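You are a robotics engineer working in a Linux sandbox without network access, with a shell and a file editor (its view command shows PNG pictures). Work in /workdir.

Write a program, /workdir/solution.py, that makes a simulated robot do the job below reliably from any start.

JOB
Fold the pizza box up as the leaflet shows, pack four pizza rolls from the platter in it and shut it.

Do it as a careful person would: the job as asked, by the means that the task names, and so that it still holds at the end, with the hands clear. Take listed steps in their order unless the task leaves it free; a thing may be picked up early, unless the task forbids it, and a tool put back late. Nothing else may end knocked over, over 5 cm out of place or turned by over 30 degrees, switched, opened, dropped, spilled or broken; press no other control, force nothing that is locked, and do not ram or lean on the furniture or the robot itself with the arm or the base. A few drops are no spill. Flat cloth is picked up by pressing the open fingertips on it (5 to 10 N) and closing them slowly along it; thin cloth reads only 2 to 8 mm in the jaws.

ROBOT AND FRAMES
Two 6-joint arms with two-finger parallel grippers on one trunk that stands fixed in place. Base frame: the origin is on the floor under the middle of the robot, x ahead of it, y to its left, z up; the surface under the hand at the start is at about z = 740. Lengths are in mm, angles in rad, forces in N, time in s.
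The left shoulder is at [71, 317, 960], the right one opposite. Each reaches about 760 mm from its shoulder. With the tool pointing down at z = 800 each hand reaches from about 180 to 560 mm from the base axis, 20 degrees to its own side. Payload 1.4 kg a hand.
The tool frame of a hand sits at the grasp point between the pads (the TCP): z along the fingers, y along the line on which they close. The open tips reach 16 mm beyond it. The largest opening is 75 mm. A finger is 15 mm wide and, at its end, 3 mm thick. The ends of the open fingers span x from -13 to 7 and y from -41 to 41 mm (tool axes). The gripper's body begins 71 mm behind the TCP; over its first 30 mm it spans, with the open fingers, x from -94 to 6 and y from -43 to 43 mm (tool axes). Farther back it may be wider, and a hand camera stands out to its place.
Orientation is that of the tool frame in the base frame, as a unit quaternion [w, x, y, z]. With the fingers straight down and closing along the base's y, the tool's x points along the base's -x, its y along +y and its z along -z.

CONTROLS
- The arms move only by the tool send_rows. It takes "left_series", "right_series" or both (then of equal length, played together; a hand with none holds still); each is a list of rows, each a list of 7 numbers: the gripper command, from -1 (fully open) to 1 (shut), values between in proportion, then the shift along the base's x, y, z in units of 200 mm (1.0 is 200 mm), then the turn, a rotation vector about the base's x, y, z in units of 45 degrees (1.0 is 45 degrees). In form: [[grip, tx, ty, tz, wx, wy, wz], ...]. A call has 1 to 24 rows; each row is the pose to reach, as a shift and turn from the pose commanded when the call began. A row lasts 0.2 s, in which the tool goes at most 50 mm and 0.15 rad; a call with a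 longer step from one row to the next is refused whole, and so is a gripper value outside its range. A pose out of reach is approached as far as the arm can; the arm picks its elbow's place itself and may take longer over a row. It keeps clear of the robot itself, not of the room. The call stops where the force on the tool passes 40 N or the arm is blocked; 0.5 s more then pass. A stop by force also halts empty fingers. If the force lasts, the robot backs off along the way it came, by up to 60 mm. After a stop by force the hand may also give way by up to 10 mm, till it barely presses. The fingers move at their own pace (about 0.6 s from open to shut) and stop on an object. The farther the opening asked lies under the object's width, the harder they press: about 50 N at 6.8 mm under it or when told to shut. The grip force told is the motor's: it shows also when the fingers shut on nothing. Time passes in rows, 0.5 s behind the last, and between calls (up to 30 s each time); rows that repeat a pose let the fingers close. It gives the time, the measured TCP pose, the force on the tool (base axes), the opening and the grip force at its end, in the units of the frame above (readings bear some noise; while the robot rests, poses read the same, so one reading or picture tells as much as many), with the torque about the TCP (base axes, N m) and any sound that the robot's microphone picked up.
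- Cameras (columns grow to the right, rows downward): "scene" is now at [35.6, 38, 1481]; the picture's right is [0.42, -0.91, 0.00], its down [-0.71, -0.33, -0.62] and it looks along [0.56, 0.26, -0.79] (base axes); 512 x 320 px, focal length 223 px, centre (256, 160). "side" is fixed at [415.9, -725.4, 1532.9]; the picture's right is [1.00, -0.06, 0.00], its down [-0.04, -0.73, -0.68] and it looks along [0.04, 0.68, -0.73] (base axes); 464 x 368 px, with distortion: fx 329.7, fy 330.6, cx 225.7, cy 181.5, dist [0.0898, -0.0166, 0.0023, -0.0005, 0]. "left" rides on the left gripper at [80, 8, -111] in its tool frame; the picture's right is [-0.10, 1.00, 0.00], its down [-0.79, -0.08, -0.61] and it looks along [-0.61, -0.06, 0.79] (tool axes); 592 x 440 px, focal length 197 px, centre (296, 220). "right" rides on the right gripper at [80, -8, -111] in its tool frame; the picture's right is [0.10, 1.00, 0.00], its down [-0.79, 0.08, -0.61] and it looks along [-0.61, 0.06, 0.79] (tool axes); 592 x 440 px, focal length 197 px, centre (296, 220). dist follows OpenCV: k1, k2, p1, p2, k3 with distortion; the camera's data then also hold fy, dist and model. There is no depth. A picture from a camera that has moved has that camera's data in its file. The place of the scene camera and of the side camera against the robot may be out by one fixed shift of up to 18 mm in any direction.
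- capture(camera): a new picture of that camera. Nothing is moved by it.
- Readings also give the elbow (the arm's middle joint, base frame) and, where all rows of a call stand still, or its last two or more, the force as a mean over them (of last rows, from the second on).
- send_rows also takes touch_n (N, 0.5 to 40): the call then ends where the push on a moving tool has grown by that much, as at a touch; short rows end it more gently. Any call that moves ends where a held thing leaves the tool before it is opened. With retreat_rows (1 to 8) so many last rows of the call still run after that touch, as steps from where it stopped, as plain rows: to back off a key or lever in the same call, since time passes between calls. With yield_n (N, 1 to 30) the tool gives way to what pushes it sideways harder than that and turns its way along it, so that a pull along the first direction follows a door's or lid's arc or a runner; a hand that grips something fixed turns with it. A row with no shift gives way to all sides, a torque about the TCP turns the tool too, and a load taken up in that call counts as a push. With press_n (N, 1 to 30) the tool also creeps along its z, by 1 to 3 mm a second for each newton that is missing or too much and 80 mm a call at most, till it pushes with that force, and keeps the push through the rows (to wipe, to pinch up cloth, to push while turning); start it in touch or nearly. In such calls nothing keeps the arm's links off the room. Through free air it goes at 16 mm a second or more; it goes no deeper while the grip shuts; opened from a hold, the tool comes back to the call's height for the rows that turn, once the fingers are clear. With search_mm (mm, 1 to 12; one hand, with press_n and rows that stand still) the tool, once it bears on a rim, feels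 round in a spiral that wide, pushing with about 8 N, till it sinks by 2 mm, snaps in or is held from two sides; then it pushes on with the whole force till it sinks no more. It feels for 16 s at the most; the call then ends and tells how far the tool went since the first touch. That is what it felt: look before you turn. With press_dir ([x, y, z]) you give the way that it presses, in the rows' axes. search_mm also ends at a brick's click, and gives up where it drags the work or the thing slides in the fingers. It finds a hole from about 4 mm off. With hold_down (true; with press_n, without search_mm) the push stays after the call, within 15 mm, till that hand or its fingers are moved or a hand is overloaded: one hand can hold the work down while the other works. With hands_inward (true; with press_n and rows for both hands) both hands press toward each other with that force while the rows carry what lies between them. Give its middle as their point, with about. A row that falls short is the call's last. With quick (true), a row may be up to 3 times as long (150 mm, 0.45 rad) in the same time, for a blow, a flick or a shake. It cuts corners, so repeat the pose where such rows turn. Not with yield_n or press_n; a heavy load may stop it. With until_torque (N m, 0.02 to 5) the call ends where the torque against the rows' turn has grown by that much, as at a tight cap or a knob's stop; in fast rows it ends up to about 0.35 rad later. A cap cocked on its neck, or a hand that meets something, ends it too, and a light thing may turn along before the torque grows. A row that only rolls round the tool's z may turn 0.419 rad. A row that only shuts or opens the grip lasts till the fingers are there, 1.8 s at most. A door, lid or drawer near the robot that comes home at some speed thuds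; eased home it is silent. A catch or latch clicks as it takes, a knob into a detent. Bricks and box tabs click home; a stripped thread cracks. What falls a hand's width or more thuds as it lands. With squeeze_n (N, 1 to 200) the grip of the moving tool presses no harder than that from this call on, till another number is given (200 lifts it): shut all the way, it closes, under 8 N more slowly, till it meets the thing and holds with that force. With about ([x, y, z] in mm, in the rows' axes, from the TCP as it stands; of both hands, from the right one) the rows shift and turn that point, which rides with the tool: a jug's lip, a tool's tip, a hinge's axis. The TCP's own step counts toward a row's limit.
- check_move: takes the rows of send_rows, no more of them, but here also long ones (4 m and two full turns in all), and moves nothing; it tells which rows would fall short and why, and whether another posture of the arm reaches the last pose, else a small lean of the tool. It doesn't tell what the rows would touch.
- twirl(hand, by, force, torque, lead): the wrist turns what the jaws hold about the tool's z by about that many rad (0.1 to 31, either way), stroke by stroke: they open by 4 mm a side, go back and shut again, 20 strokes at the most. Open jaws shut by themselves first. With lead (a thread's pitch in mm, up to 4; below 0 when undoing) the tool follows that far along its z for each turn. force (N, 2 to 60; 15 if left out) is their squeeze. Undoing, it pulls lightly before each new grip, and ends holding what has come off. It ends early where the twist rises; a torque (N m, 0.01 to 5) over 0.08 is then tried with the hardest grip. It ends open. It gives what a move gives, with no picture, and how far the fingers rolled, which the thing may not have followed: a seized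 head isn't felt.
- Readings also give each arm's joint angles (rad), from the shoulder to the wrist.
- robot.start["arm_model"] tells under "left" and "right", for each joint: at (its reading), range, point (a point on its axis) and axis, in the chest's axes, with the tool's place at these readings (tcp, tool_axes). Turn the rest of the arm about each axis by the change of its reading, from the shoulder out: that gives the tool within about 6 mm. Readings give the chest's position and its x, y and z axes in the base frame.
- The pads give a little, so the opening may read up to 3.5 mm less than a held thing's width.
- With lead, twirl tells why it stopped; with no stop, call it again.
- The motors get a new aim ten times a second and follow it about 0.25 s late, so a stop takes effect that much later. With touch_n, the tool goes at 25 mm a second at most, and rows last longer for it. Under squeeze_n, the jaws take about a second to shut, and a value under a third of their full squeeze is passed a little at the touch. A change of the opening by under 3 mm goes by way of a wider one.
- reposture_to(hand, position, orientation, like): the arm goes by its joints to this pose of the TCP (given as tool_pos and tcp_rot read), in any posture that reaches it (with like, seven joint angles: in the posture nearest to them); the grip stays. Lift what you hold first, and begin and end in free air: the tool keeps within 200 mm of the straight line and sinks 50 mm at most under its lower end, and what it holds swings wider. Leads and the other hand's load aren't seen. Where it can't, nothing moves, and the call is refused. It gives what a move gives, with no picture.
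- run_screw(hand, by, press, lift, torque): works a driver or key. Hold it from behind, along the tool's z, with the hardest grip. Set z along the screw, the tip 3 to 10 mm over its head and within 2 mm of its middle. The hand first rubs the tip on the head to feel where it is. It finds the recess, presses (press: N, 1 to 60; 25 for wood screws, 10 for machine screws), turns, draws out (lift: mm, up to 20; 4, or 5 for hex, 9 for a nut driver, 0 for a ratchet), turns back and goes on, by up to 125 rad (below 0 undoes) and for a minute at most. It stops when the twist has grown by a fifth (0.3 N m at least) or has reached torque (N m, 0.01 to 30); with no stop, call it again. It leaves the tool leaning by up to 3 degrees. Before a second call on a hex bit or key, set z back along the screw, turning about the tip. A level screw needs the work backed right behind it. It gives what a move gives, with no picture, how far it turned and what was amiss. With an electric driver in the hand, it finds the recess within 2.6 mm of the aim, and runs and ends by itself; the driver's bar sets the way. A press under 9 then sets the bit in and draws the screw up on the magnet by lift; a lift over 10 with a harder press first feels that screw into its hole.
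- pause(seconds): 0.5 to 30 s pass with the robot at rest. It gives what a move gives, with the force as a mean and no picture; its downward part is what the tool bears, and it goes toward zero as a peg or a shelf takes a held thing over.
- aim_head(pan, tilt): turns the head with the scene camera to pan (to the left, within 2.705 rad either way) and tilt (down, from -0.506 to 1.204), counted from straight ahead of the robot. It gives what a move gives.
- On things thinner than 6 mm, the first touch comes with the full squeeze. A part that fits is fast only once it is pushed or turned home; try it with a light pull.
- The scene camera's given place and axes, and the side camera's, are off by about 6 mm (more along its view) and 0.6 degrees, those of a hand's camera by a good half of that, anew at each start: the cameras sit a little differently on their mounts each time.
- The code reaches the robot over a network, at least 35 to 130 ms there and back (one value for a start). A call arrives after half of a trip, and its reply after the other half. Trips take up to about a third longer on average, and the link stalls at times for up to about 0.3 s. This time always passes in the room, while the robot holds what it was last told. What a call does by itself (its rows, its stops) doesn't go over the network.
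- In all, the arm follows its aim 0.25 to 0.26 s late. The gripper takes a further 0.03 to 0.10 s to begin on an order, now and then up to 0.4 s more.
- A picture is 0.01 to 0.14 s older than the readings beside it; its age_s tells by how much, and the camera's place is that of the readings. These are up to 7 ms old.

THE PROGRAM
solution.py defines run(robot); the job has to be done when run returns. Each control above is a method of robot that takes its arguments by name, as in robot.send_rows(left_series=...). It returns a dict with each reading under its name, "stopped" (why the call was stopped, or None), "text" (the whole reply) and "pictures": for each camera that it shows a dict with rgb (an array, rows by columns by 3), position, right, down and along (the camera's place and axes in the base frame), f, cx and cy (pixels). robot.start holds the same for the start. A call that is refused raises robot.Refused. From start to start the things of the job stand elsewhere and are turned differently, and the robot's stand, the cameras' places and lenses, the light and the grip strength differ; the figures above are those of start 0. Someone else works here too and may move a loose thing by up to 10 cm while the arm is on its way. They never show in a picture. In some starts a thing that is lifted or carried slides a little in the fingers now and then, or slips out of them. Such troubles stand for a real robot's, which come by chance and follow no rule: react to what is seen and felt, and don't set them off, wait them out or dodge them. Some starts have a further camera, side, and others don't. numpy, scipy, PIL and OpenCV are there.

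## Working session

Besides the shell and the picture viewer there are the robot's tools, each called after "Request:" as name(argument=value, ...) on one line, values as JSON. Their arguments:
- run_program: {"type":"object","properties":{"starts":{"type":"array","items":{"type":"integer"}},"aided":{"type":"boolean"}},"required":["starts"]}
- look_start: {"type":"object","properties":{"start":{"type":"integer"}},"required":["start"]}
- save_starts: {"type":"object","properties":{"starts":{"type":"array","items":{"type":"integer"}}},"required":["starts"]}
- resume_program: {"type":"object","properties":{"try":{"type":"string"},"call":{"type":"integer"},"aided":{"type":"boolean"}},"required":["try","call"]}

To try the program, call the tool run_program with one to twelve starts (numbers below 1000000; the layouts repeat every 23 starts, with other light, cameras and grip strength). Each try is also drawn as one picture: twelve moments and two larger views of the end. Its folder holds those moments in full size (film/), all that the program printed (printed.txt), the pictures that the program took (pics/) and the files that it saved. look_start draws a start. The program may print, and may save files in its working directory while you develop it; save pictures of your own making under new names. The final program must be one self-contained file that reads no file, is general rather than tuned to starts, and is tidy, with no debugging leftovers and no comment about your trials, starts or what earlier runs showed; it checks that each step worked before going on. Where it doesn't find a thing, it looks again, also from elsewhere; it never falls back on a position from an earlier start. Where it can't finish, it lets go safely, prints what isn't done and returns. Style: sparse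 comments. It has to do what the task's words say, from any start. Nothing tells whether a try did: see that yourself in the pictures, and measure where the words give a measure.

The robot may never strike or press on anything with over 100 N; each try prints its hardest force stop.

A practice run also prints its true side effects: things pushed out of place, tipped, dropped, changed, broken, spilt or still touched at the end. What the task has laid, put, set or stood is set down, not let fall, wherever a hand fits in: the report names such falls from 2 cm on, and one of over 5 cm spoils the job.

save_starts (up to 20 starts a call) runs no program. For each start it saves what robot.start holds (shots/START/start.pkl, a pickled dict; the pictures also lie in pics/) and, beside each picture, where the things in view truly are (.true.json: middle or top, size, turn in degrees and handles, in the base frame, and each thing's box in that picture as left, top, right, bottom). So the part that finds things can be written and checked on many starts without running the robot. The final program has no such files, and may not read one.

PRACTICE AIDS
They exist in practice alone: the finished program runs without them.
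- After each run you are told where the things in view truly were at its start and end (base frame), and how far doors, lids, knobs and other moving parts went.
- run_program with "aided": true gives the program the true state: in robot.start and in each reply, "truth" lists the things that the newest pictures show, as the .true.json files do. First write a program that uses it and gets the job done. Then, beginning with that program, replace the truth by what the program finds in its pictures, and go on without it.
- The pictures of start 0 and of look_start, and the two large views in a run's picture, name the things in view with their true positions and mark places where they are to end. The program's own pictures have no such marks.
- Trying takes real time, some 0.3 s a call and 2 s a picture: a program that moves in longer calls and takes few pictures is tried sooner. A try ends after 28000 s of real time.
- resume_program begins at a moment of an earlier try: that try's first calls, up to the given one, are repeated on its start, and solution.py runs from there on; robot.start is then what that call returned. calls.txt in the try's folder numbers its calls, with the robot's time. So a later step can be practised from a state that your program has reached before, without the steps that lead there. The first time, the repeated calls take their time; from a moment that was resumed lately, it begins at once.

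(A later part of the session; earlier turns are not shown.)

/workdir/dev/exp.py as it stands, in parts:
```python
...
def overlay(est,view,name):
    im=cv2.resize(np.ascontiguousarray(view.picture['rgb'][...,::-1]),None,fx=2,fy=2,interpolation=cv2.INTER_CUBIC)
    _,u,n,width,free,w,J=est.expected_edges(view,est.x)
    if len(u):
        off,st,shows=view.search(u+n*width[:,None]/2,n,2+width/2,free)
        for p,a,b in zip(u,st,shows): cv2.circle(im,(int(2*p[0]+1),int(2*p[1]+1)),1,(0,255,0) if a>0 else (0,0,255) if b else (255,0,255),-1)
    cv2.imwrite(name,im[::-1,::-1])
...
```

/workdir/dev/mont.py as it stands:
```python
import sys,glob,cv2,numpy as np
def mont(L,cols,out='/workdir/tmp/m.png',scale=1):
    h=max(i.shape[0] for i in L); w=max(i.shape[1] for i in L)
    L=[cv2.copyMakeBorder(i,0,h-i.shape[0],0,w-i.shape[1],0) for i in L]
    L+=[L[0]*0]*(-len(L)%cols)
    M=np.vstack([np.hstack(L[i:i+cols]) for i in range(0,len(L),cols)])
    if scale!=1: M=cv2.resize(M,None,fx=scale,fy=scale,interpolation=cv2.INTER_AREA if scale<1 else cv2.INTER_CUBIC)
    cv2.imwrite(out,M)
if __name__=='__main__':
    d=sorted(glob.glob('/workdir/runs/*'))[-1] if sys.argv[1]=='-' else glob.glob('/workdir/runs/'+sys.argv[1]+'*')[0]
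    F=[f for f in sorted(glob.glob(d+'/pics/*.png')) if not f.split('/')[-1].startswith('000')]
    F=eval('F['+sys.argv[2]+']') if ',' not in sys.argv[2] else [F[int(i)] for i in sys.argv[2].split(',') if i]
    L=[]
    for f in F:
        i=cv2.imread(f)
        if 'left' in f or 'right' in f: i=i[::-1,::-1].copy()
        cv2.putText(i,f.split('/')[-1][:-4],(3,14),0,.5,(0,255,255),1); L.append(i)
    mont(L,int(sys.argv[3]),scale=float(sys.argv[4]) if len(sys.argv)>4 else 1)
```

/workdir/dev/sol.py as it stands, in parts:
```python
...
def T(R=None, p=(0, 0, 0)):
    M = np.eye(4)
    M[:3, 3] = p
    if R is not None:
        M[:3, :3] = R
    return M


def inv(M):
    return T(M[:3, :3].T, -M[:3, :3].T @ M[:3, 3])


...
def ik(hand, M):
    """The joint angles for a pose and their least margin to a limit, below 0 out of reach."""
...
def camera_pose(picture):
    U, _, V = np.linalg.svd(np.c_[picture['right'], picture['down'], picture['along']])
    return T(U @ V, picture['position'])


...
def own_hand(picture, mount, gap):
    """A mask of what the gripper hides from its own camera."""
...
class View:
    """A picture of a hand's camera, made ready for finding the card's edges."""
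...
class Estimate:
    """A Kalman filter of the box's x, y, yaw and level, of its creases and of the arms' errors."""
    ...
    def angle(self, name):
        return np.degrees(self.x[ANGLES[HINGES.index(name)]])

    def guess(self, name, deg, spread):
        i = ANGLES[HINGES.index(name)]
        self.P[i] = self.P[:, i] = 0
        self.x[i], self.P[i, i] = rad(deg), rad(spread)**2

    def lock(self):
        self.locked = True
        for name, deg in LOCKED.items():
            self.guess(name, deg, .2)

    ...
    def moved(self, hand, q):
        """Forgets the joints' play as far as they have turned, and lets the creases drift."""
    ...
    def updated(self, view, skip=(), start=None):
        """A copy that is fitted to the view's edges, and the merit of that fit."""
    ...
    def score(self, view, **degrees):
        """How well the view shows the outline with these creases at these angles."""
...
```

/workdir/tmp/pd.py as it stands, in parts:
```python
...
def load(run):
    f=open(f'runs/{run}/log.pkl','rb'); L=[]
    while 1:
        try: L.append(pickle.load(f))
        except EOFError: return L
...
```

View /workdir/runs/082_start107/film.png

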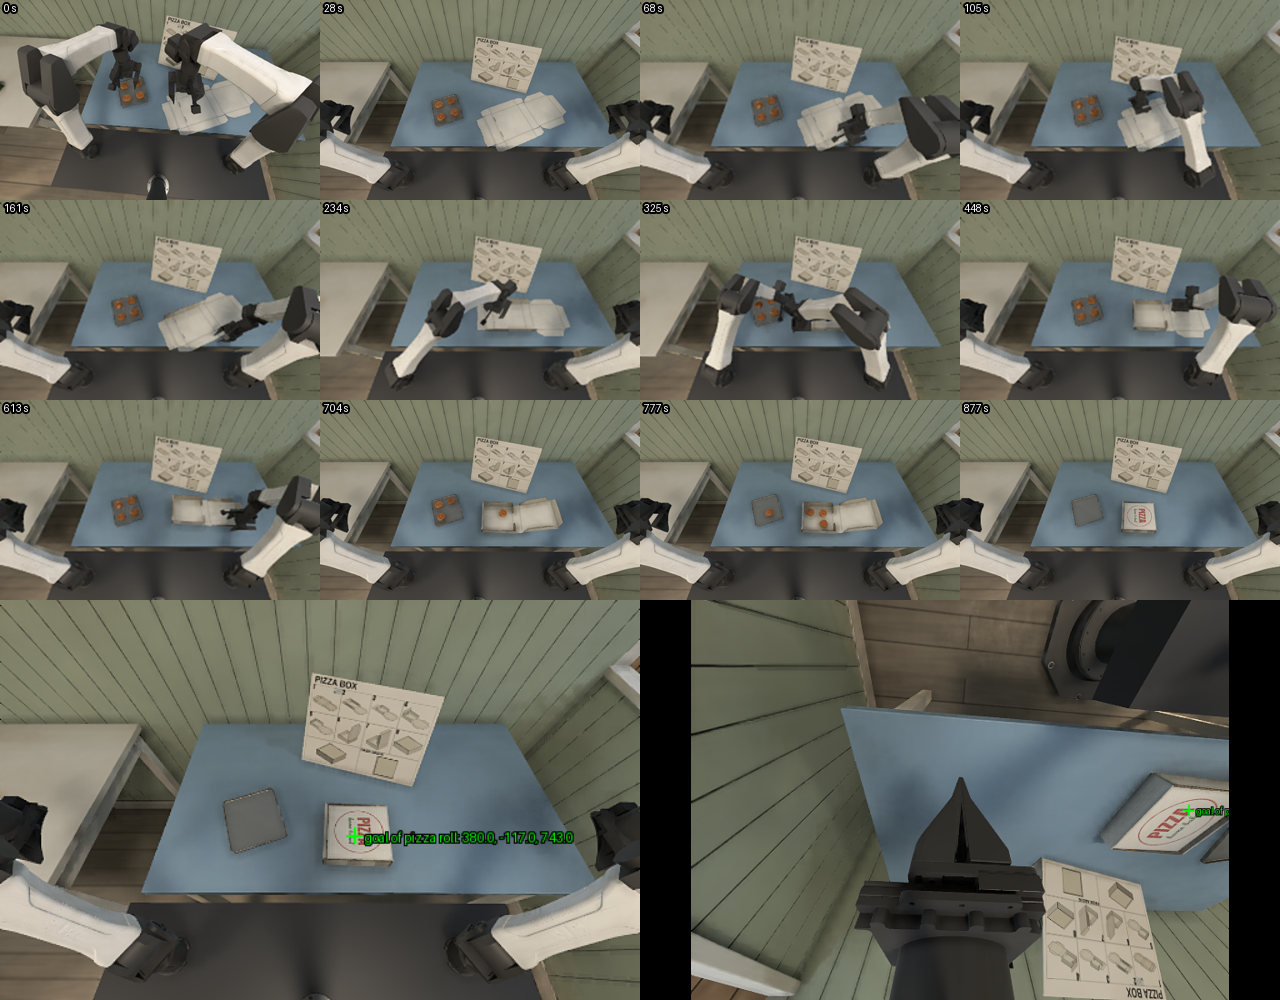

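```bash
cd /workdir; sed -n '400,600p' src/d_job.py; cat dev/v.py
```

```text
        for name in ('fW', 'FL', 'nW'):
            self.fold(name, self.creased)

    # The ears

    def ear_pose(self, name, flip, angle, wall=90):
        side, end = 1 if name[0] == 'n' else -1, 1 if name[1] == 'F' else -1
        y, z = polar(31.4, wall)
        R = rz(90 - 90 * end - side * end * angle)
        hinge = [end * 93.3, side * (91.6 + y), z + 1.5]
        return T(R @ rz(180 * flip) @ DOWN, hinge + R @ [45 if flip else 37, 0, 16])

    def ear_plan(self, name):
        """The fingers come down astride the ear, turned ahead by a lead that spares the wrist."""
        def poses(flip, lead, top):
            start, wall = self.est.angle(name), self.est.angle(name[0] + 'S')
            swing = [self.ear_pose(name, flip, a) for a in np.linspace(start + lead, top, 9)]
            astride = T(swing[0][:3, :3], self.ear_pose(name, flip, start, wall)[:3, 3])
            return [raised(astride, 40), astride] + swing

        return (product(FLIPS, (0, 8, 16, 24, 32, 40), (162, 155, 148, 140)), poses,
                lambda flip, lead, top: lead / 100 - top / 50)

    def ear(self, name):
        def swing(a, b):
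            return self.move(RIGHT, [(self.ear_pose(name, flip, angle), 0) for angle in
                                     np.linspace(a, b, int(abs(b - a) / 8) + 2)[1:]], turn=.149)

        options, poses, cost = self.ear_plan(name)
        flip, lead, top = self.approach(RIGHT, 32, options, poses, cost)
        start, astride = self.est.angle(name), poses(flip, lead, top)[1]
        rest = start + lead
        self.exact(RIGHT, raised(astride, 24), 32, 2)
        self.to(RIGHT, astride, step=15)
        held = self.grip(RIGHT, self.ear_pose(name, flip, rest, self.est.angle(name[0] + 'S')), 32)
        if held:
            if swing(rest, top):
                self.wait(1)
                self.bends[name] += self.jaws(RIGHT) > .8
            rest = lasting(top)
            swing(top, rest)
        self.let_go(RIGHT, self.ear_pose(name, flip, rest, 86), 26, 40)
        self.est.shake(4, 2)
        self.expect(**{name: (rest - 18, rest, rest + 9) if held else (start - 9, start, rest + 9)})
        self.look(RIGHT)

    def turn_in(self, name, least):
        for _ in range(4):
            if self.bends[name] and self.est.angle(name) > least:
                return
            self.ear(name)
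        raise Stuck('an ear does not stay in')

    def hold_down(self, ear):
        """The left hand presses on the flat inner wall, out of the right hand's way to this ear."""
        def pose(z, x, flip, phi, pitch):
            return finger(self.crease('FW'), x, 88, z, phi, 0, flip, pitch)

        options, poses, cost = self.ear_plan(ear)
        way = poses(*self.choose(RIGHT, options, poses, cost, others=[]))
        Q = postures(RIGHT, [self.aim(RIGHT, M) for M in way[:5]])[0]
        hold = self.approach(
            LEFT, 0, product((0, -30, 30, -60, 60), FLIPS, (41, 46, 52), (0, -10, -20, 15)),
            lambda *option: [pose(20, *option), pose(1.5, *option)],
            lambda x, flip, phi, pitch: (abs(x) + abs(phi - 46) + abs(pitch)) / 200, others=Q)
        self.exact(LEFT, pose(10, *hold), 0, 2)
        self.move(LEFT, [(pose(3, *hold), 0, [0, 0, -n]) for n in (0, 3, 6, 8)])

    def ears(self):
        self.settle(self.stand(385))
        self.park(RIGHT)
        if LEFT not in self.est.eye:
            self.survey(LEFT, [(100, 10, 60, 15), (110, 30, 90, 25), (150, 0, 60, 35)])
        for names in (('fFE', 'fBE', 'nBE'), ('nFE',)):
            self.hold_down(names[0])
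            for name in names:
                self.turn_in(name, 72)
            self.to(LEFT, raised(self.at(LEFT), 50))
        self.park(RIGHT)

    # The front wall

    def roll_front(self):
        """The right hand holds the box; the left rolls the front wall up and over the ears."""
        def pose(flip, pitch, inner, outer=None):
            span = np.subtract(inner if outer is None else outer, inner)
            phi = 90 + np.degrees(np.arctan2(span[1], span[0])) if span.any() else 45
            gap = norm(span)
            return finger(self.crease('FW'), 0, *inner, phi, gap, flip, pitch, -1), gap

        def behind(wall, top, inner):
            return (polar(48.1, wall) + polar(6.6, wall + top) + polar(28, wall + top + inner)
                    + polar(1.5, wall + top + inner - 90))

        def poses(*option):
            out = [pose(*option, *tips)[0] for tips in path[::2] + path[8:]]
            return out + [raised(out[-1], 60)]

        def holds(*option):
            M = self.wall('nS', *option, angle=90)
            return [raised(M, 45), M]

        path = ([((87, 10),)] + [(behind(a, 8, 6) + polar(3, a - 90),) for a in range(10, 86, 15)]
                + [(behind(90, 20, 10) + [2, 1],), (behind(89, 35, 12), (8, 32)),
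                   (behind(85, 55, 15), (8, 28)), (behind(86, 70, 25), (4, 25)),
                   (behind(87, 75, 45), (3.5, 21)), ((-24, 24), (4, 15)), ((-16, 15), (4, 15))])
        option = self.choose(LEFT, product(FLIPS, (0, -10, 10, -20, 20, -30, 30)), poses,
                             lambda flip, pitch: abs(pitch) / 50, gap=30)
        Q = postures(LEFT, [self.aim(LEFT, M) for M in poses(*option)])[0]
        bent = sum(map(self.est.angle, ('FW', 'WT', 'IW'))) > 60
        self.travel(LEFT, pose(*option, (125, 75 if bent else 45))[0], 0)
        options = [(X, flip, pitch) for X, flip in ((-66, 0), (-50, 1))
                   for pitch in (0, -15, 15, -30)]
        wide = 26 + 100 * np.cos(rad(min(self.est.angle('nS'), 86)))
        hold = holds(*self.approach(RIGHT, wide, options, holds,
                                    lambda X, flip, pitch: abs(pitch) / 200, gap=wide, others=Q))[1]
        if not self.grip(RIGHT, hold, wide):
            raise Stuck('the fingers missed the side wall')
        self.est.guess('nS', 90, 3)
        self.est.shake(2, 1)
        self.fit(self.view(LEFT))
        held = self.command[RIGHT]
        if bent:
            self.play(RIGHT, [(raised(held, -5), 0)], 8)
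            for out in (100, 70, 45, 25, 10):
                self.follow(LEFT, *pose(*option, *np.add(path[8], [out, -out / 15])), tolerance=4)
        else:
            self.play(RIGHT, [(self.box @ rocked(8) @ inv(self.box) @ held, 0)], 8)
            self.exact(LEFT, pose(*option, (118, 13))[0], 0, 2)
            self.to(LEFT, *pose(*option, *path[0]), step=15)
            self.play(RIGHT, [(raised(held, -5), 0)], 8)
            for tips in path[1:8]:
                self.follow(LEFT, *pose(*option, *tips), tolerance=4)
        self.expect(FW=(0, 54, 90), WT=(0, 48, 90), IW=(0, 30, 66))
        for tips in path[8:]:
            self.follow(LEFT, *pose(*option, *tips), most=14, tolerance=3, tries=3)
        self.follow(LEFT, pose(*option, (-8, 14), (1.5, 14))[0], 20, tries=3)
        doubled = self.seat()
        self.play(RIGHT, [(held, 30)])
        self.play(RIGHT, [(raised(held, 50), 30)])
        if not doubled:
            raise Stuck('the inner wall did not come down')
        self.est.lock()
        self.unsure = {}
        self.est.shake(5, 2)

    def seat(self):
        """Grips the doubled wall and tilts the grip, which slides the tabs down to their slots."""
        def tilted(deg):
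            frame = self.crease('FW')
            return frame @ about([0, 1.5, 48], [rad(deg), 0, 0]) @ inv(frame) @ gripped

        self.stay(LEFT, 2, 12)
        self.stay(LEFT, 2, 0, squeeze_n=30)
        M = gripped = self.at(LEFT)
        for deg in (-5, -10, -15, -20):  # lifts an inner wall that drags on the base
            if 12 < self.jaws(LEFT) < 26:
                self.to(LEFT, tilted(deg), 0, squeeze_n=45)
        doubled = 6.5 < self.jaws(LEFT) < 14
        for deg in (4, 8, 12):
            if doubled and not self.clicked:
                M = tilted(deg)
                self.to(LEFT, M, 0, [0, 0, -.4 * deg], squeeze_n=30)
        self.to(LEFT, raised(M, 2), 30)
        self.to(LEFT, raised(gripped, 65), squeeze_n=200)
        return doubled

    def press_tabs(self, offset):
        """Feels where the doubled wall stands, then presses on its top till the tabs click."""
        def pose(flip, z, X=93.3):
            return finger(crease(FLAT, 'FW'), 0, X - 96.6, z - 1.5, 90, 0, flip)

        flip, = self.approach(RIGHT, 34, product(FLIPS),
                              lambda flip: [pose(flip, 90), pose(flip, 30)])
        self.grip(RIGHT, pose(flip, 32), 34)
        doubled, X = 6.5 < self.jaws(RIGHT) < 12, self.tip(RIGHT)[0] + offset
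        self.let_go(RIGHT, pose(flip, 32), 24, 32)
        if doubled:
            self.exact(RIGHT, pose(flip, 58, X), 0, .8)
            for force in (0, 6, 12, 18, 24):
                if not self.clicked and self.tip(RIGHT)[2] > 44:
                    self.to(RIGHT, pose(flip, 51, X), 0, [0, 0, -force])
        self.to(RIGHT, pose(flip, 95, X))
        return doubled

    def front(self):
        if not self.est.locked:
            self.settle(self.stand(385))
            self.park(RIGHT)
            self.roll_front()
        self.park(LEFT)
        for offset in (-1, 1.5, -3):
            if not self.clicked and not self.press_tabs(offset):
                self.est.locked = False
                self.expect(FW=(0, 55, 90), WT=(0, 45, 90), IW=(0, 50, 105))
                raise Stuck('the front wall has sprung open')
        if not self.clicked:
            raise Stuck('the tabs do not click home')
        self.look(RIGHT)

    # The back wall
import sys,glob,cv2
sys.path.insert(0,'/workdir/dev')
from mont import mont
d=sorted(glob.glob('/workdir/runs/*'))[-1] if sys.argv[1]=='-' else sorted(glob.glob('/workdir/runs/'+sys.argv[1]+'*'))[0]
L=[]
for k in sys.argv[2].split(','):
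    f=glob.glob(f'{d}/film/{int(k[1:]):02d}_*')[0] if k[0]=='f' else glob.glob(f'{d}/pics/{int(k[1:]):03d}_*.png')[0] if k[0]=='p' else f'{d}/o{int(k):02d}.png'
    i=cv2.imread(f)
    if k[0]=='p' and 'scene' not in f and 'side' not in f: i=i[::-1,::-1].copy()
    if k[0] not in 'fp': i=cv2.resize(i,None,fx=.5,fy=.5,interpolation=cv2.INTER_AREA)
    cv2.putText(i,k,(3,14),0,.5,(0,255,255),1); L.append(i)
mont(L,int(sys.argv[3]) if len(sys.argv)>3 else 2,scale=float(sys.argv[4]) if len(sys.argv)>4 else 1)
```

```bash
cd /workdir; for s in 107 114 106; do echo $s $(ls runs/082_start$s/pics/*.png | wc -l) $(ls runs/082_start$s/pics/*.png | xargs -n1 basename | sed 's/.png//;s/_right/r/;s/_left/l/;s/_scene/s/' | tail -75 | tr '\n' ' '); done; python3 - <<'E'
import cv2,glob,sys
sys.path.insert(0,'dev')
from mont import mont
a=cv2.imread(sorted(glob.glob('runs/082_start107/pics/*right.png'))[-1])[::-1,::-1].copy()
f=cv2.imread(sorted(glob.glob('runs/082_start107/film/*'))[-1]); print(f.shape,sorted(glob.glob('runs/082_start107/film/*'))[-3:])
b=cv2.imread(sorted(glob.glob('runs/082_start114/pics/*right.png'))[-1])[::-1,::-1].copy()
c=cv2.imread(sorted(glob.glob('runs/082_start114/pics/*right.png'))[-2])[::-1,::-1].copy()
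d=cv2.imread(sorted(glob.glob('runs/082_start114/pics/*right.png'))[-3])[::-1,::-1].copy()
mont([a,b,c,d],2)
E
```

```text
107 90 058r 060r 073r 077r 090r 094r 108r 111r 128r 130r 142r 144r 153r 158l 160l 162l 164l 169r 186r 188r 202r 205r 220r 223l 227r 242r 248r 254l 306r 309r 320r 323r 334r 336r 346r 349r 365r 367r 377r 379r 395r 397r 406r 409r 419r 422r 436r 438r 449r 452r 462r 464r 476r 479s 481l 484l 490l 501s 503l 506l 512l 523s 525l 528l 534l 545s 547l 550l 554s 556l 559l 565l 578s 581l 629r
114 112 222r 232r 237r 243l 296r 299r 308r 312r 323r 328r 343r 345r 355r 357r 374r 376r 386r 388r 403r 405r 414r 418r 429r 433r 442r 444r 453r 457r 466r 468r 477r 479r 488r 490r 500r 504s 506r 509r 518r 520r 529r 531r 541r 543r 552r 556s 558r 561r 570r 572r 581r 583r 593r 595r 604r 608s 610r 613r 622r 624r 633r 635r 644r 647r 656r 660s 662r 665r 673r 675r 684r 686r 695r 697r 708r
106 63 000l 000r 000s 000_side 006s 009r 011r 013r 016r 021s 024r 035r 038r 055r 058r 067r 070r 081r 085r 096r 099r 115r 119r 131r 133r 144r 149l 151l 153l 155l 160r 176r 179r 192r 194r 209r 212l 218r 233r 238r 244l 296r 314r 329s 331r 333r 342r 348r 355l 392s 394r 399r 406l 436s 438r 440r 450r 457r 463l 500s 502r 507r 513l
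(400, 640, 3) ['runs/082_start107/film/09_704s.png', 'runs/082_start107/film/10_777s.png', 'runs/082_start107/film/11_877s.png']
```

View /workdir/tmp/m.png

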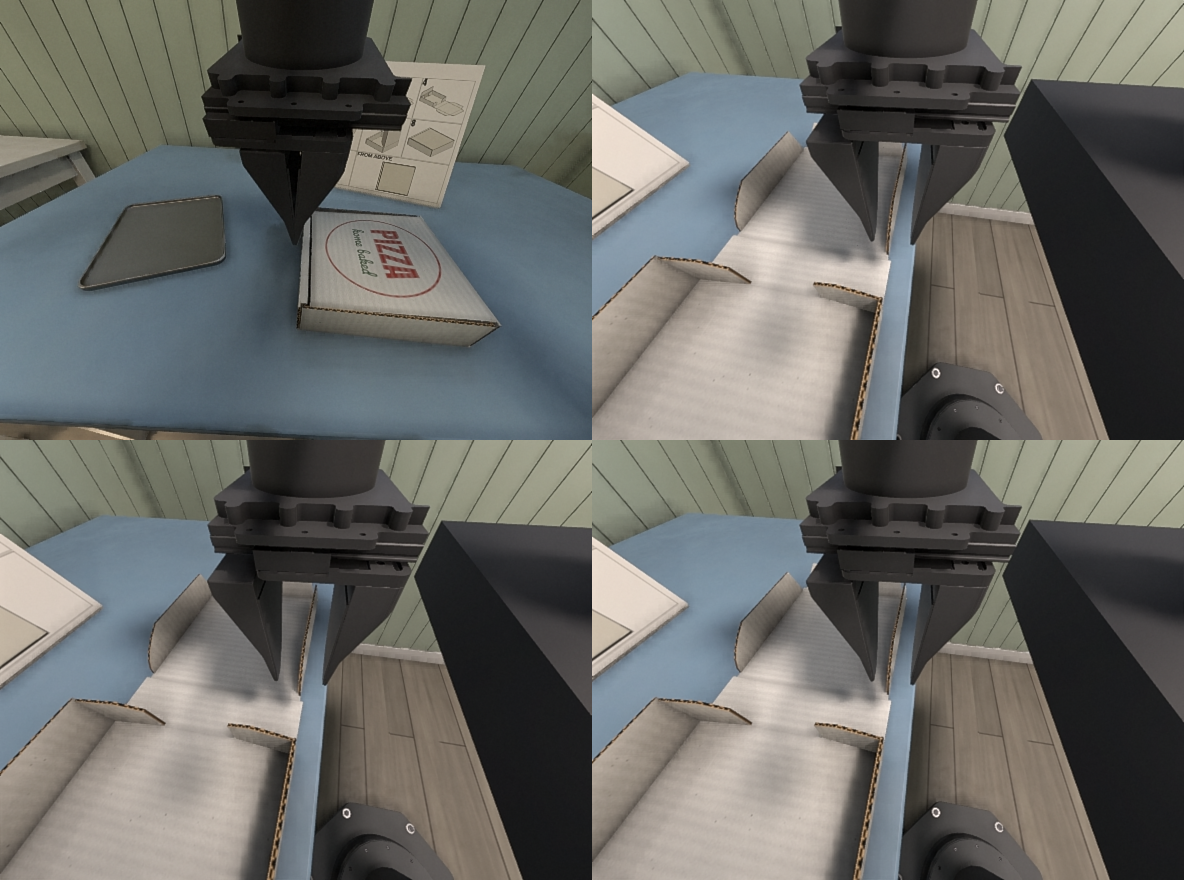

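```bash
cd /workdir; sed -n '36,175p' src/d_job.py; cat runs/082_start114/pics/697_right.json | head -c 600; grep -n "def lasting" -A6 src/*.py
```

```text
class Job(Arms):

    def __init__(self, robot):
        super().__init__(robot)
        self.bends = dict.fromkeys(HINGES, 0)
        self.head_error, self.tried = np.zeros(2), []

    # Finding things

    def overview(self, pan=0):
        for hand in HANDS:
            self.park(hand)
        self.robot.aim_head(pan=pan, tilt=HEAD_TILT)
        picture = self.capture('scene')
        return picture, T(None, [*self.head_error, 0]) @ camera_pose(picture)

    def spot_box(self, picture, C):
        score, *place = locate(picture, self.arm_mask(picture, HANDS), C, self.angles,
                               (440, -190, np.pi / 2), 266, 90)[0]
        return np.array(place) if score > .3 else None

    def read_room(self, picture, C):
        self.est.edge = table_edge(picture, C)
        self.rolls = find_rolls(picture, C, self.est.edge)
        self.est.leaflet = leaflet_foot(picture, C, self.est.edge, self.box, self.rolls)

    def find(self):
        for pan in (0, -.4, .4):
            picture, C = self.overview(pan)
            place = self.spot_box(picture, C)
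            if place is not None:
                break
        else:
            raise Stuck('the box is not to be seen')
        self.est.place(place, 20, 2.5)
        if RIGHT in self.est.eye:
            self.est.P[SHIFT[LEFT][:2], SHIFT[LEFT][:2]] += 12**2
            self.look_around(RIGHT)
            return
        self.read_room(picture, C)
        self.survey(RIGHT, [(-20, 0, 50, 0), (-130, 20, 90, 20), (-230, 30, 90, 20),
                            (-30, 30, 70, 20)])
        picture, C = self.overview()
        place = self.spot_box(picture, C)
        if place is not None and norm(self.est.x[:2] - place[:2]) < 55:
            self.head_error = self.est.x[:2] - place[:2]
            self.read_room(picture, T(None, [*self.head_error, 0]) @ C)

    def on_table(self, point):
        return apply(self.box, point)[0] > self.est.edge + 6

    # Moving the box

    def wall(self, name, X, flip, pitch=0, lean=0, depth=22, angle=None):
        """The pose that grips a side wall."""
        angle = angle or self.est.angle(name)
        return finger(self.crease(name), X if name == 'nS' else -X, *polar(48.3 - depth, angle),
                      angle + lean, 0, flip, pitch)

    def grip(self, hand, M, gap=30):
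        self.exact(hand, M, gap)
        self.to(hand, M, 0, squeeze_n=200)
        self.stay(hand, 1)
        return self.jaws(hand) > .8

    def let_go(self, hand, M, gap=30, lift=50):
        self.to(hand, M, gap)
        self.to(hand, raised(M, lift))

    def off_wall(self, name):
        """The motion that slips the open fingers off a side wall."""
        return T(None, self.crease(name)[:3, :3] @ [0, *polar(45, self.est.angle(name))])

    def take_wall(self, name, M):
        gap = np.clip(self.est.angle(name) / 2, 28, 42)
        self.exact(RIGHT, self.off_wall(name) @ M, gap, 2.5)
        return self.grip(RIGHT, M, gap)

    def way_to(self, goal):
        return between(np.eye(4), inv(self.box) @ goal, 15, .06)

    def shift(self, goal):
        """Slides the box toward a pose by one of its side walls."""
        self.park(LEFT)
        way = self.way_to(goal)
        options = product((1, .5), self.walls(), (-40, 30), FLIPS, (0, -20, 20), (0, 10, 25))

        def poses(part, *option):
            M, last = self.wall(*option, depth=24), int(part * (len(way) - 1))
            return [self.off_wall(option[0]) @ M, M, way[last // 2] @ M, way[last] @ M]

        def cost(part, name, X, flip, pitch, lean):
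            return 2 - 2 * part + .3 * (name == 'fS') + X / 400 + abs(pitch) / 100 + lean / 50

        part, *option = self.approach(RIGHT, 30, options, poses, cost, gap=30)
        M, way = self.wall(*option, depth=24), self.way_to(goal)
        held, motion = self.take_wall(option[0], M), np.eye(4)
        if held:
            start = self.at(RIGHT)
            self.move(RIGHT, [(X @ M, 0) for X in way[:int(part * (len(way) - 1)) + 1]])
            motion = self.at(RIGHT) @ inv(start)
        self.move(RIGHT, [(motion @ M, 30)] * 2 + [(motion @ self.off_wall(option[0]) @ M, 30)])
        self.est.x[:3] = x_y_yaw(self.box @ motion)
        self.est.shake(6, 4)
        self.look(RIGHT)

    def drag(self, goal):
        """Draws the flat blank toward a pose under the open fingertips."""
        def poses(X, Y, azimuth):
            M = over(X, Y, 3, azimuth)
            return [raised(M, 40), M, T(None, shift) @ M]

        shift = (inv(self.box) @ goal)[:3, 3]
        shift *= min(1, 90 / (norm(shift) + 1))
        places = product((0, -60, 60, -200), (0, 45), range(0, 360, 45))
        options = [o for o in places if self.on_table([o[0], o[1] + 40, 0])]
        _, M, end = poses(*self.approach(RIGHT, 75, options, poses, gap=75))
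        self.exact(RIGHT, raised(M, 8), 75, 2)
        self.move(RIGHT, [(M, 75, [0, 0, -n]) for n in (0, 5, 10)]
                  + [(X, 75, [0, 0, -10]) for X in between(M, end, 12, 1)])
        self.to(RIGHT, raised(self.at(RIGHT), 45))
        self.est.x[:2] += (self.box[:3, :3] @ shift)[:2] * .7
        self.est.shake(20, 5)
        self.look(RIGHT)

    def stand(self, x, y=-190, front=200):
        """A pose for the box near x and y: safely on the table, its front clear of the platter."""
        x = max(x, self.est.edge + 55)
        y = min([y] + [b - 76 - front for a, b in self.rolls if abs(a - x) < 165 and b > 0])
        return T(rz(90), [x, y, self.box[2, 3]])

    def settle(self, goal, mm=14):
        for k in range(5):
            if apart(self.box, goal, mm + 2 * k, rad(4)) < 1:
                return
            self.shift(goal)
        raise Stuck('the box does not stay where it is put')

    # Creasing the sides, the wings and the flap

{"position": [268.5, -161.9, 942.8], "right": [0.9874, 0.15, 0.0512], "down": [0.0907, -0.7996, 0.5936], "along": [0.1299, -0.5815, -0.8031], "f": 197.3, "cx": 296.0, "cy": 220.0, "age_s": 0.025}src/a_geometry.py:370:def lasting(peak, seconds=1):
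src/a_geometry.py-371-    """The angle that a crease springs back to when it has been held so long at this one."""
src/a_geometry.py-372-    return peak * (.6 - .1 * np.exp(-seconds / 3))
src/a_geometry.py-373-
```

```bash
cd /workdir; sed -n '/^class Estimate/,/^def /p' src/b_vision.py | head -230
```

```text
class Estimate:
    """A Kalman filter of the box's x, y, yaw and level, of its creases and of the arms' errors."""

    def __init__(self):
        self.x, spread = np.zeros(STATES), np.full(STATES, 1e-3)
        self.x[2:4], spread[:4] = [np.pi / 2, TABLE], [18, 18, .04, 1.5]
        for hand in HANDS:
            spread[OFFSET[hand]], spread[PLAY[hand]] = rad([.8, .8, .8, 3, 2, 3.5]), PLAY_SPREAD
            spread[CAMERA[hand]], spread[SHIFT[hand]], spread[TILT[hand]] = rad(.4), 15, rad(.5)
            spread[SAG[hand]] = rad([.04, .05, .25, .3])
            self.x[SAG[hand]], self.x[TILT[hand]] = rad([.04, .06, .85, .85]), rad([0, -.6])
        spread[SHIFT[RIGHT][:2]] = 1
        self.P = np.diag(spread**2)
        self.eye, self.last_q, self.locked, self.edge, self.leaflet = {}, {}, False, 0, []
        self.fitting = self.showing = np.zeros(len(NAMES))
        self.count = self.share = self.surprise = 0

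    def box(self, x=None):
        x = self.x if x is None else x
        return T(rotv([0, 0, x[2]]), x[[0, 1, 3]])

    def angle(self, name):
        return np.degrees(self.x[ANGLES[HINGES.index(name)]])

    def guess(self, name, deg, spread):
        i = ANGLES[HINGES.index(name)]
        self.P[i] = self.P[:, i] = 0
        self.x[i], self.P[i, i] = rad(deg), rad(spread)**2

    def lock(self):
        self.locked = True
        for name, deg in LOCKED.items():
            self.guess(name, deg, .2)

    def shake(self, mm, deg):
        self.P[[0, 1, 2], [0, 1, 2]] += [mm**2, mm**2, rad(deg)**2]

    def place(self, x_y_yaw, mm, deg):
        self.x[:3] = x_y_yaw
        self.P[:3] = self.P[:, :3] = 0
        self.shake(mm, deg)

    def joint_error(self, hand, q, x=None):
        x = self.x if x is None else x
        return x[OFFSET[hand]] + x[PLAY[hand]] + np.r_[0, x[SAG[hand]] * gravity_load(hand, q), 0]

    def footing(self, hand, x):
        return T(None, x[SHIFT[hand]]) @ about(TILT_CENTRE, [*x[TILT[hand]], 0])

    def tool(self, hand, q):
        """Where the tool truly is at these readings."""
        return self.footing(hand, self.x) @ fk(hand, q + self.joint_error(hand, q))

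    def reading(self, hand, M):
        """The pose that is read when the tool truly is at M."""
        q = ik(hand, inv(self.footing(hand, self.x)) @ M)[0]
        return fk(hand, q - self.joint_error(hand, q))

    def camera(self, hand, q, x=None):
        """The camera's true pose; also the tool's, and the joints' axes."""
        x = self.x if x is None else x
        A, points, axes = joint_axes(hand, q + self.joint_error(hand, q, x))
        M = self.footing(hand, x)
        A = M @ A
        C = about(A[:3, 3], A[:3, :3] @ x[CAMERA[hand]]) @ A @ self.eye[hand]
        return C, A, apply(M, points), axes @ M[:3, :3].T

    def moved(self, hand, q):
        """Forgets the joints' play as far as they have turned, and lets the creases drift."""
        i, turned = PLAY[hand], abs(q - self.last_q.get(hand, q))
        kept = np.ones(STATES)
        kept[i] = np.exp(-turned / .15 - turned.max())
        self.x *= kept
        self.P *= np.outer(kept, kept)
        self.P[i, i] += PLAY_SPREAD**2 * (1 - kept[i]**2)
        self.P[ANGLES, ANGLES] += rad(.5)**2 * (self.x[ANGLES] > .1) * list(map(self.loose, HINGES))
        self.last_q[hand] = q

    def loose(self, name):
        return not (self.locked and name in LOCKED)

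    def expected_edges(self, view, x):
        """For each edge point in view: panel, pixel, normal, width, freedom, weight, Jacobian."""
        hand, picture, B, F = view.hand, view.picture, self.box(x), frames(x[ANGLES])
        C, A, points, axes = self.camera(hand, view.q, x)
        Ci, poses = inv(C), np.array([B @ F[name] for name in NAMES])
        back = min(self.leaflet, default=[np.inf])[0]
        near, far, tangent, outward, seen, free = edges_seen(poses, C[:3, 3], self.edge, back)
        Pc = apply(Ci, near)
        u = project(picture, Pc)
        seen &= EDGE_WHEN_LOCKED if self.locked else EDGE_CUT
        seen &= (Pc[:, 2] > 25) & ((u > 2) & (u < np.subtract(view.grey.shape[::-1], 3))).all(1)
        t = project(picture, apply(Ci, near + .5 * tangent)) - u
        length = norm(t, axis=1) + 1e-9
        n = np.c_[t[:, 1], -t[:, 0]] / length[:, None]
        n *= np.sign(((project(picture, apply(Ci, near + .5 * outward)) - u) * n).sum(1))[:, None]
        width = np.maximum(((project(picture, apply(Ci, far)) - u) * n).sum(1), 0)
        depth = np.maximum(Pc[:, 2:], 1)
        slope = np.c_[n, -(n * Pc[:, :2]).sum(1) / depth[:, 0]] * picture['f'] / depth @ C[:3, :3].T
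        moment = np.cross(near, slope)

        def turning(points, axes):
            return moment @ axes.T - slope @ np.cross(axes, points).T

        creases = [(apply(pose, [*PANELS[name][1], 0]),
                    pose[:3, :3] @ np.cross([*PANELS[name][2], 0], UP))
                   for pose, name in zip(poses[1:], HINGES)]
        J = np.zeros((len(u), STATES))
        J[:, [0, 1, 3]], J[:, 2:3] = slope, turning(B[None, :3, 3], UP[None])
        J[:, ANGLES] = turning(*map(np.array, zip(*creases))) * MOVED_BY[EDGE_PANEL]
        J[:, OFFSET[hand]] = J[:, PLAY[hand]] = -turning(points, axes)
        J[:, CAMERA[hand]] = -turning(A[:3, 3], A[:3, :3].T)
        J[:, SHIFT[hand]], J[:, TILT[hand]] = -slope, -turning(TILT_CENTRE, np.eye(3)[:2])
        J[:, SAG[hand]] = J[:, OFFSET[hand][1:5]] * gravity_load(hand, view.q)
        return [a[seen] for a in (EDGE_PANEL, u, n, width, free, np.minimum(2 * length, 1), J)]

    def updated(self, view, skip=(), start=None):
        """A copy that is fitted to the view's edges, and the merit of that fit."""
        new = copy.deepcopy(self)
        new.count = new.share = 0
        x, P = (self.x if start is None else start).copy(), self.P
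        information = np.linalg.inv(P)
        used = np.array([not any(hangs_on(name, root) for root in skip) for name in NAMES])
        for softness in (1000, 400, 150, 60, 25, 10, 4, 2, 1, 1):
            panel, u, n, width, free, weight, J = self.expected_edges(view, x)
            if len(u) < 10:
                return new, 0
            reach = np.clip(3 * np.sqrt(abs(((J @ P) * J).sum(1))) + 1.5 + width / 2, 2, 45)
            if start is not None:
                reach = np.minimum(reach, 6 + width / 2)
            offset, strength, shows = view.search(u + n * width[:, None] / 2, n, reach, free)
            found, dx = (strength > 0) & used[panel], np.zeros(STATES)
            for _ in range(4):
                miss = offset + width / 2 - J @ dx
                miss = np.where(abs(miss - width) < abs(miss), miss - width, miss)
                w = found * weight / (1 + (miss / np.maximum(reach / 4, .6))**2)
                w /= 2 * softness * (1 + .3 * width)
                hessian = information + J.T @ (J * w[:, None])
                dx += np.linalg.solve(hessian, J.T @ (w * miss) - information @ (x + dx - self.x))
            x, P = x + dx, np.linalg.inv(hessian)
        new.x, new.P = x, (P + P.T) / 2
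        fits, shows = found & (abs(miss) < 1.2), shows & used[panel]
        new.fitting, new.showing = (np.bincount(panel, w, len(NAMES)) for w in (fits, shows))
        new.count = fits.sum()
        new.share = new.count / max(new.count + (shows & ~fits) @ np.where(free, 1, .4), 1)
        new.surprise = (x - self.x) @ information @ (x - self.x)
        return new, new.count * (1.5 - .5 / max(new.share, .1)) - .3 * new.surprise

    def score(self, view, **degrees):
        """How well the view shows the outline with these creases at these angles."""
        x = self.x.copy()
        for name, deg in degrees.items():
            x[ANGLES[HINGES.index(name)]] = rad(deg)
        _, u, n, width, free, weight, _ = self.expected_edges(view, x)
        if not len(u):
            return 0
        offset, strength, shows = view.search(u + n * width[:, None] / 2, n, 2.5 + width / 2, free)
        near = np.exp(-np.maximum(abs(offset) - width / 2, 0)**2 / 8)
        return weight @ (np.minimum(strength / .12, 1) * near - .5 * shows)
```

```bash
cd /workdir; sed -n '/^class View/,/^class Estimate/p' src/b_vision.py | head -60; cat > tmp/e114.py <<'E'
import sys,json,glob,cv2,numpy as np
sys.path.insert(0,'/workdir/dev')
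from sol import *
from exp import overlay
def pic(p):
    d={k:np.array(v) if isinstance(v,list) else v for k,v in json.load(open(p[:-3]+'json')).items()}
    d['rgb']=cv2.imread(p)[...,::-1].copy(); return d
D='/workdir/runs/082_start114/pics/'
p0=pic(D+'000_right.png')
M0=T(np.array([[-1,0,0],[0,1,0],[0,0,-1.]]),[0,0,0])
mount=T(np.array([[.1,1,0],[-.79,.08,-.61],[-.61,.06,.79]]).T,[80,-8,-111]); u,_,v=np.linalg.svd(mount[:3,:3]); mount[:3,:3]=u@v
est=Estimate(); est.edge=280; est.x[:3]=376,-108,np.pi/2; est.lock(); est.eye[RIGHT]=mount
for n,a in dict(nBE=85,fBE=85,nW=93,fW=85,FL=54).items(): est.guess(n,a,3)
for k in sys.argv[1:]:
    p=pic(D+f'{k}_right.png'); q=ik(RIGHT,camera_pose(p)@inv(mount))[0]
    view=View(RIGHT,q,p,own_hand(p,mount,28)); est.moved(RIGHT,q); est.guess('nBE',85,4)
    for _ in range(2): new,m=est.updated(view,['nBE']); 
    est=new
    sc=[round(est.score(view,nBE=a)) for a in range(66,100,3)]
    new,m=est.updated(view)
    print(k,new.count,round(new.share,2),{n:round(new.angle(n)) for n in('nBE','fBE','nS','fS','BW')},sc)
    overlay(new,view,f'/workdir/tmp/o{k}.png')
E
python3 tmp/e114.py 453 457 466 468 477 479 488 490 500 697 708
```

```text
class View:
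    """A picture of a hand's camera, made ready for finding the card's edges."""

    def __init__(self, hand, q, picture, hidden):
        self.hand, self.q, self.picture, self.hidden = hand, q, picture, hidden
        rgb = np.float32(picture['rgb'])
        R, _, B = cv2.GaussianBlur(rgb, (0, 0), 1).transpose(2, 0, 1)
        cast = np.median((B / (R + 1))[-40:-5, 270:320])
        blue = np.maximum(B / cast - 1.06 * R, 0)
        self.grey = np.maximum(cv2.GaussianBlur(rgb[..., 0], (0, 0), .7) - 1.3 * blue, 0)
        dark = np.uint8((blue < .12 * R + 1) & (rgb.max(2) < .42 * np.percentile(self.grey, 85)))
        dark = cv2.morphologyEx(dark, cv2.MORPH_OPEN, np.ones((6, 6)))
        rolls = cv2.morphologyEx(orange(rgb), cv2.MORPH_OPEN, np.ones((13, 13)))
        self.covered = hidden | cv2.dilate(dark | rolls, np.ones((7, 7)))

    def search(self, pixels, normals, reach, free):
        """Along each normal: the best edge's offset and strength, and whether the place shows."""
        t = np.arange(-np.ceil(reach.max()) - 1, np.ceil(reach.max()) + 1.1, .5)
        X = pixels[:, None] + t[None, :, None] * normals[:, None]
        grey = map_coordinates(self.grey, [X[..., 1], X[..., 0]], order=1, cval=np.nan)
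        shows = map_coordinates(self.covered, [X[..., 1], X[..., 0]], order=0, cval=1)[:, 1:-1] == 0
        step = np.nan_to_num(2 * (grey[:, :-2] - grey[:, 2:]) / (grey[:, :-2] + grey[:, 2:] + 20))
        step, t = np.where(free[:, None], step, abs(step)) * shows, t[1:-1]
        weight = np.exp(-.5 * (t / reach[:, None])**2) * (abs(t) <= reach[:, None])
        k = np.clip((np.sqrt(np.maximum(step, 0)) * weight).argmax(1), 1, len(t) - 2)
        a, b, c = (step[np.arange(len(k)), k + j] for j in (-1, 0, 1))
        shows = shows[:, len(t) // 2]
        found = (b > np.where(free, .06, .035)) & (b >= .9 * np.maximum(a, c)) & (a > 0) & (c > 0)
        fine = np.clip(.25 * (a - c) / np.minimum(a - 2 * b + c, -1e-6), -.5, .5)
        return t[k] + fine, b * (found & shows), shows


def arm_states(first, end):
    return {hand: np.arange(first, end) + 18 + 24 * i for i, hand in enumerate(HANDS)}


STATES, ANGLES = 66, np.arange(4, 18)
OFFSET, PLAY, CAMERA = arm_states(0, 6), arm_states(6, 12), arm_states(12, 15)
SHIFT, TILT, SAG = arm_states(15, 18), arm_states(18, 20), arm_states(20, 24)
PLAY_SPREAD = rad([.2, .15, .2, .45, .45, .35])
TILT_CENTRE = [400, 0, 760]


class Estimate:
453 141 0.85 {'nBE': 87, 'fBE': 81, 'nS': 89, 'fS': 89, 'BW': 0} [47, 49, 50, 51, 48, 43, 42, 48, 49, 46, 42, 40]
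457 147 0.87 {'nBE': 81, 'fBE': 83, 'nS': 89, 'fS': 89, 'BW': 0} [44, 45, 47, 50, 50, 45, 39, 39, 43, 43, 42, 40]
466 141 0.84 {'nBE': 80, 'fBE': 82, 'nS': 89, 'fS': 89, 'BW': 0} [39, 39, 44, 48, 46, 42, 35, 35, 40, 40, 38, 36]
468 129 0.84 {'nBE': 80, 'fBE': 82, 'nS': 89, 'fS': 89, 'BW': 0} [34, 33, 36, 39, 38, 34, 28, 31, 34, 32, 31, 29]
477 129 0.84 {'nBE': 80, 'fBE': 82, 'nS': 89, 'fS': 89, 'BW': 0} [37, 38, 40, 43, 41, 38, 31, 34, 37, 37, 33, 31]
479 122 0.83 {'nBE': 79, 'fBE': 82, 'nS': 89, 'fS': 89, 'BW': 0} [35, 36, 39, 40, 38, 34, 29, 33, 35, 34, 32, 30]
488 128 0.84 {'nBE': 80, 'fBE': 82, 'nS': 89, 'fS': 89, 'BW': 0} [37, 39, 40, 44, 42, 36, 31, 34, 38, 37, 34, 32]
490 120 0.81 {'nBE': 80, 'fBE': 83, 'nS': 89, 'fS': 89, 'BW': 0} [35, 36, 37, 41, 42, 37, 33, 32, 36, 36, 34, 32]
500 136 0.86 {'nBE': 80, 'fBE': 83, 'nS': 89, 'fS': 89, 'BW': 0} [38, 38, 42, 45, 44, 40, 33, 35, 38, 38, 35, 34]
697 121 0.81 {'nBE': 79, 'fBE': 82, 'nS': 89, 'fS': 89, 'BW': 0} [34, 35, 38, 40, 38, 33, 27, 32, 34, 32, 30, 29]
708 127 0.83 {'nBE': 79, 'fBE': 83, 'nS': 89, 'fS': 89, 'BW': 0} [39, 41, 42, 45, 44, 39, 33, 39, 40, 39, 36, 34]
```

```bash
cd /workdir; python3 dev/v.py 082_start106 p238,p244,p296,p314,p348,p355,p399,p406,p513 3 .72; python3 - <<'E'
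L=[l.split() for l in open('/workdir/runs/082_start106/calls.txt') if l[0].isdigit()]
t=[float(l[1]) for l in L]
print(' '.join(f"{l[0]}:{'C' if l[3]=='capture' else round(t[i]-t[i-1],1)}" for i,l in enumerate(L) if 225<int(l[0])<380))
E
ls runs/082_start106/film
```

```text
226:1.1 227:1.0 228:1.2 229:0.9 230:0.8 231:1.6 232:0.8 233:0.8 234:1.0 235:0.9 236:0.8 237:1.0 238:0.9 239:1.0 240:1.4 241:0.8 242:1.2 243:0.8 244:1.1 245:0.8 246:0.9 247:1.4 248:0.8 249:1.4 250:0.8 251:1.3 252:1.4 253:0.8 254:1.0 255:1.4 256:1.0 257:3.5 258:3.4 259:3.9 260:C 261:1.3 262:0.8 263:0.9 264:1.0 265:0.8 266:1.0 267:0.9 268:1.3 269:0.8 270:0.9 271:0.8 272:0.8 273:0.8 274:0.8 275:1.1 276:1.3 277:C 278:1.4 279:0.8 280:0.8 281:1.0 282:1.0 283:0.8 284:1.1 285:0.8 286:0.8 287:1.1 288:3.2 289:3.3 290:1.1 291:C 292:6.0 293:C 294:4.8 295:C 296:1.7 297:0.8 298:1.1 299:0.8 300:1.0 301:0.8 302:1.3 303:1.4 304:C 305:5.2 306:3.4 307:3.2 308:4.5 309:C 310:1.2 311:0.8 312:0.9 313:0.8 314:1.0 315:0.8 316:C 317:2.9 318:1.4 319:1.3 320:1.2 321:1.1 322:1.0 323:1.0 324:0.9 325:0.8 326:1.4 327:0.8 328:1.5 329:1.1 330:1.0 331:0.9 332:0.8 333:1.2 334:0.9 335:0.8 336:0.8 337:0.9 338:0.8 339:1.3 340:1.2 341:1.4 342:1.0 343:0.8 344:1.0 345:1.1 346:3.6 347:3.4 348:1.1 349:4.4 350:1.1 351:C 352:7.0 353:C 354:7.1 355:3.6 356:3.2 357:4.5 358:C 359:1.7 360:0.8 361:0.8 362:1.1 363:0.8 364:C 365:1.3 366:1.7 367:1.2 368:1.2 369:1.2 370:1.0 371:0.9 372:1.3 373:0.8 374:1.1 375:1.0 376:1.0 377:0.9 378:0.8 379:1.2
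00_0s.png
01_34s.png
02_62s.png
03_111s.png
04_162s.png
05_209s.png
06_293s.png
07_365s.png
08_481s.png
09_614s.png
10_683s.png
11_774s.png
```

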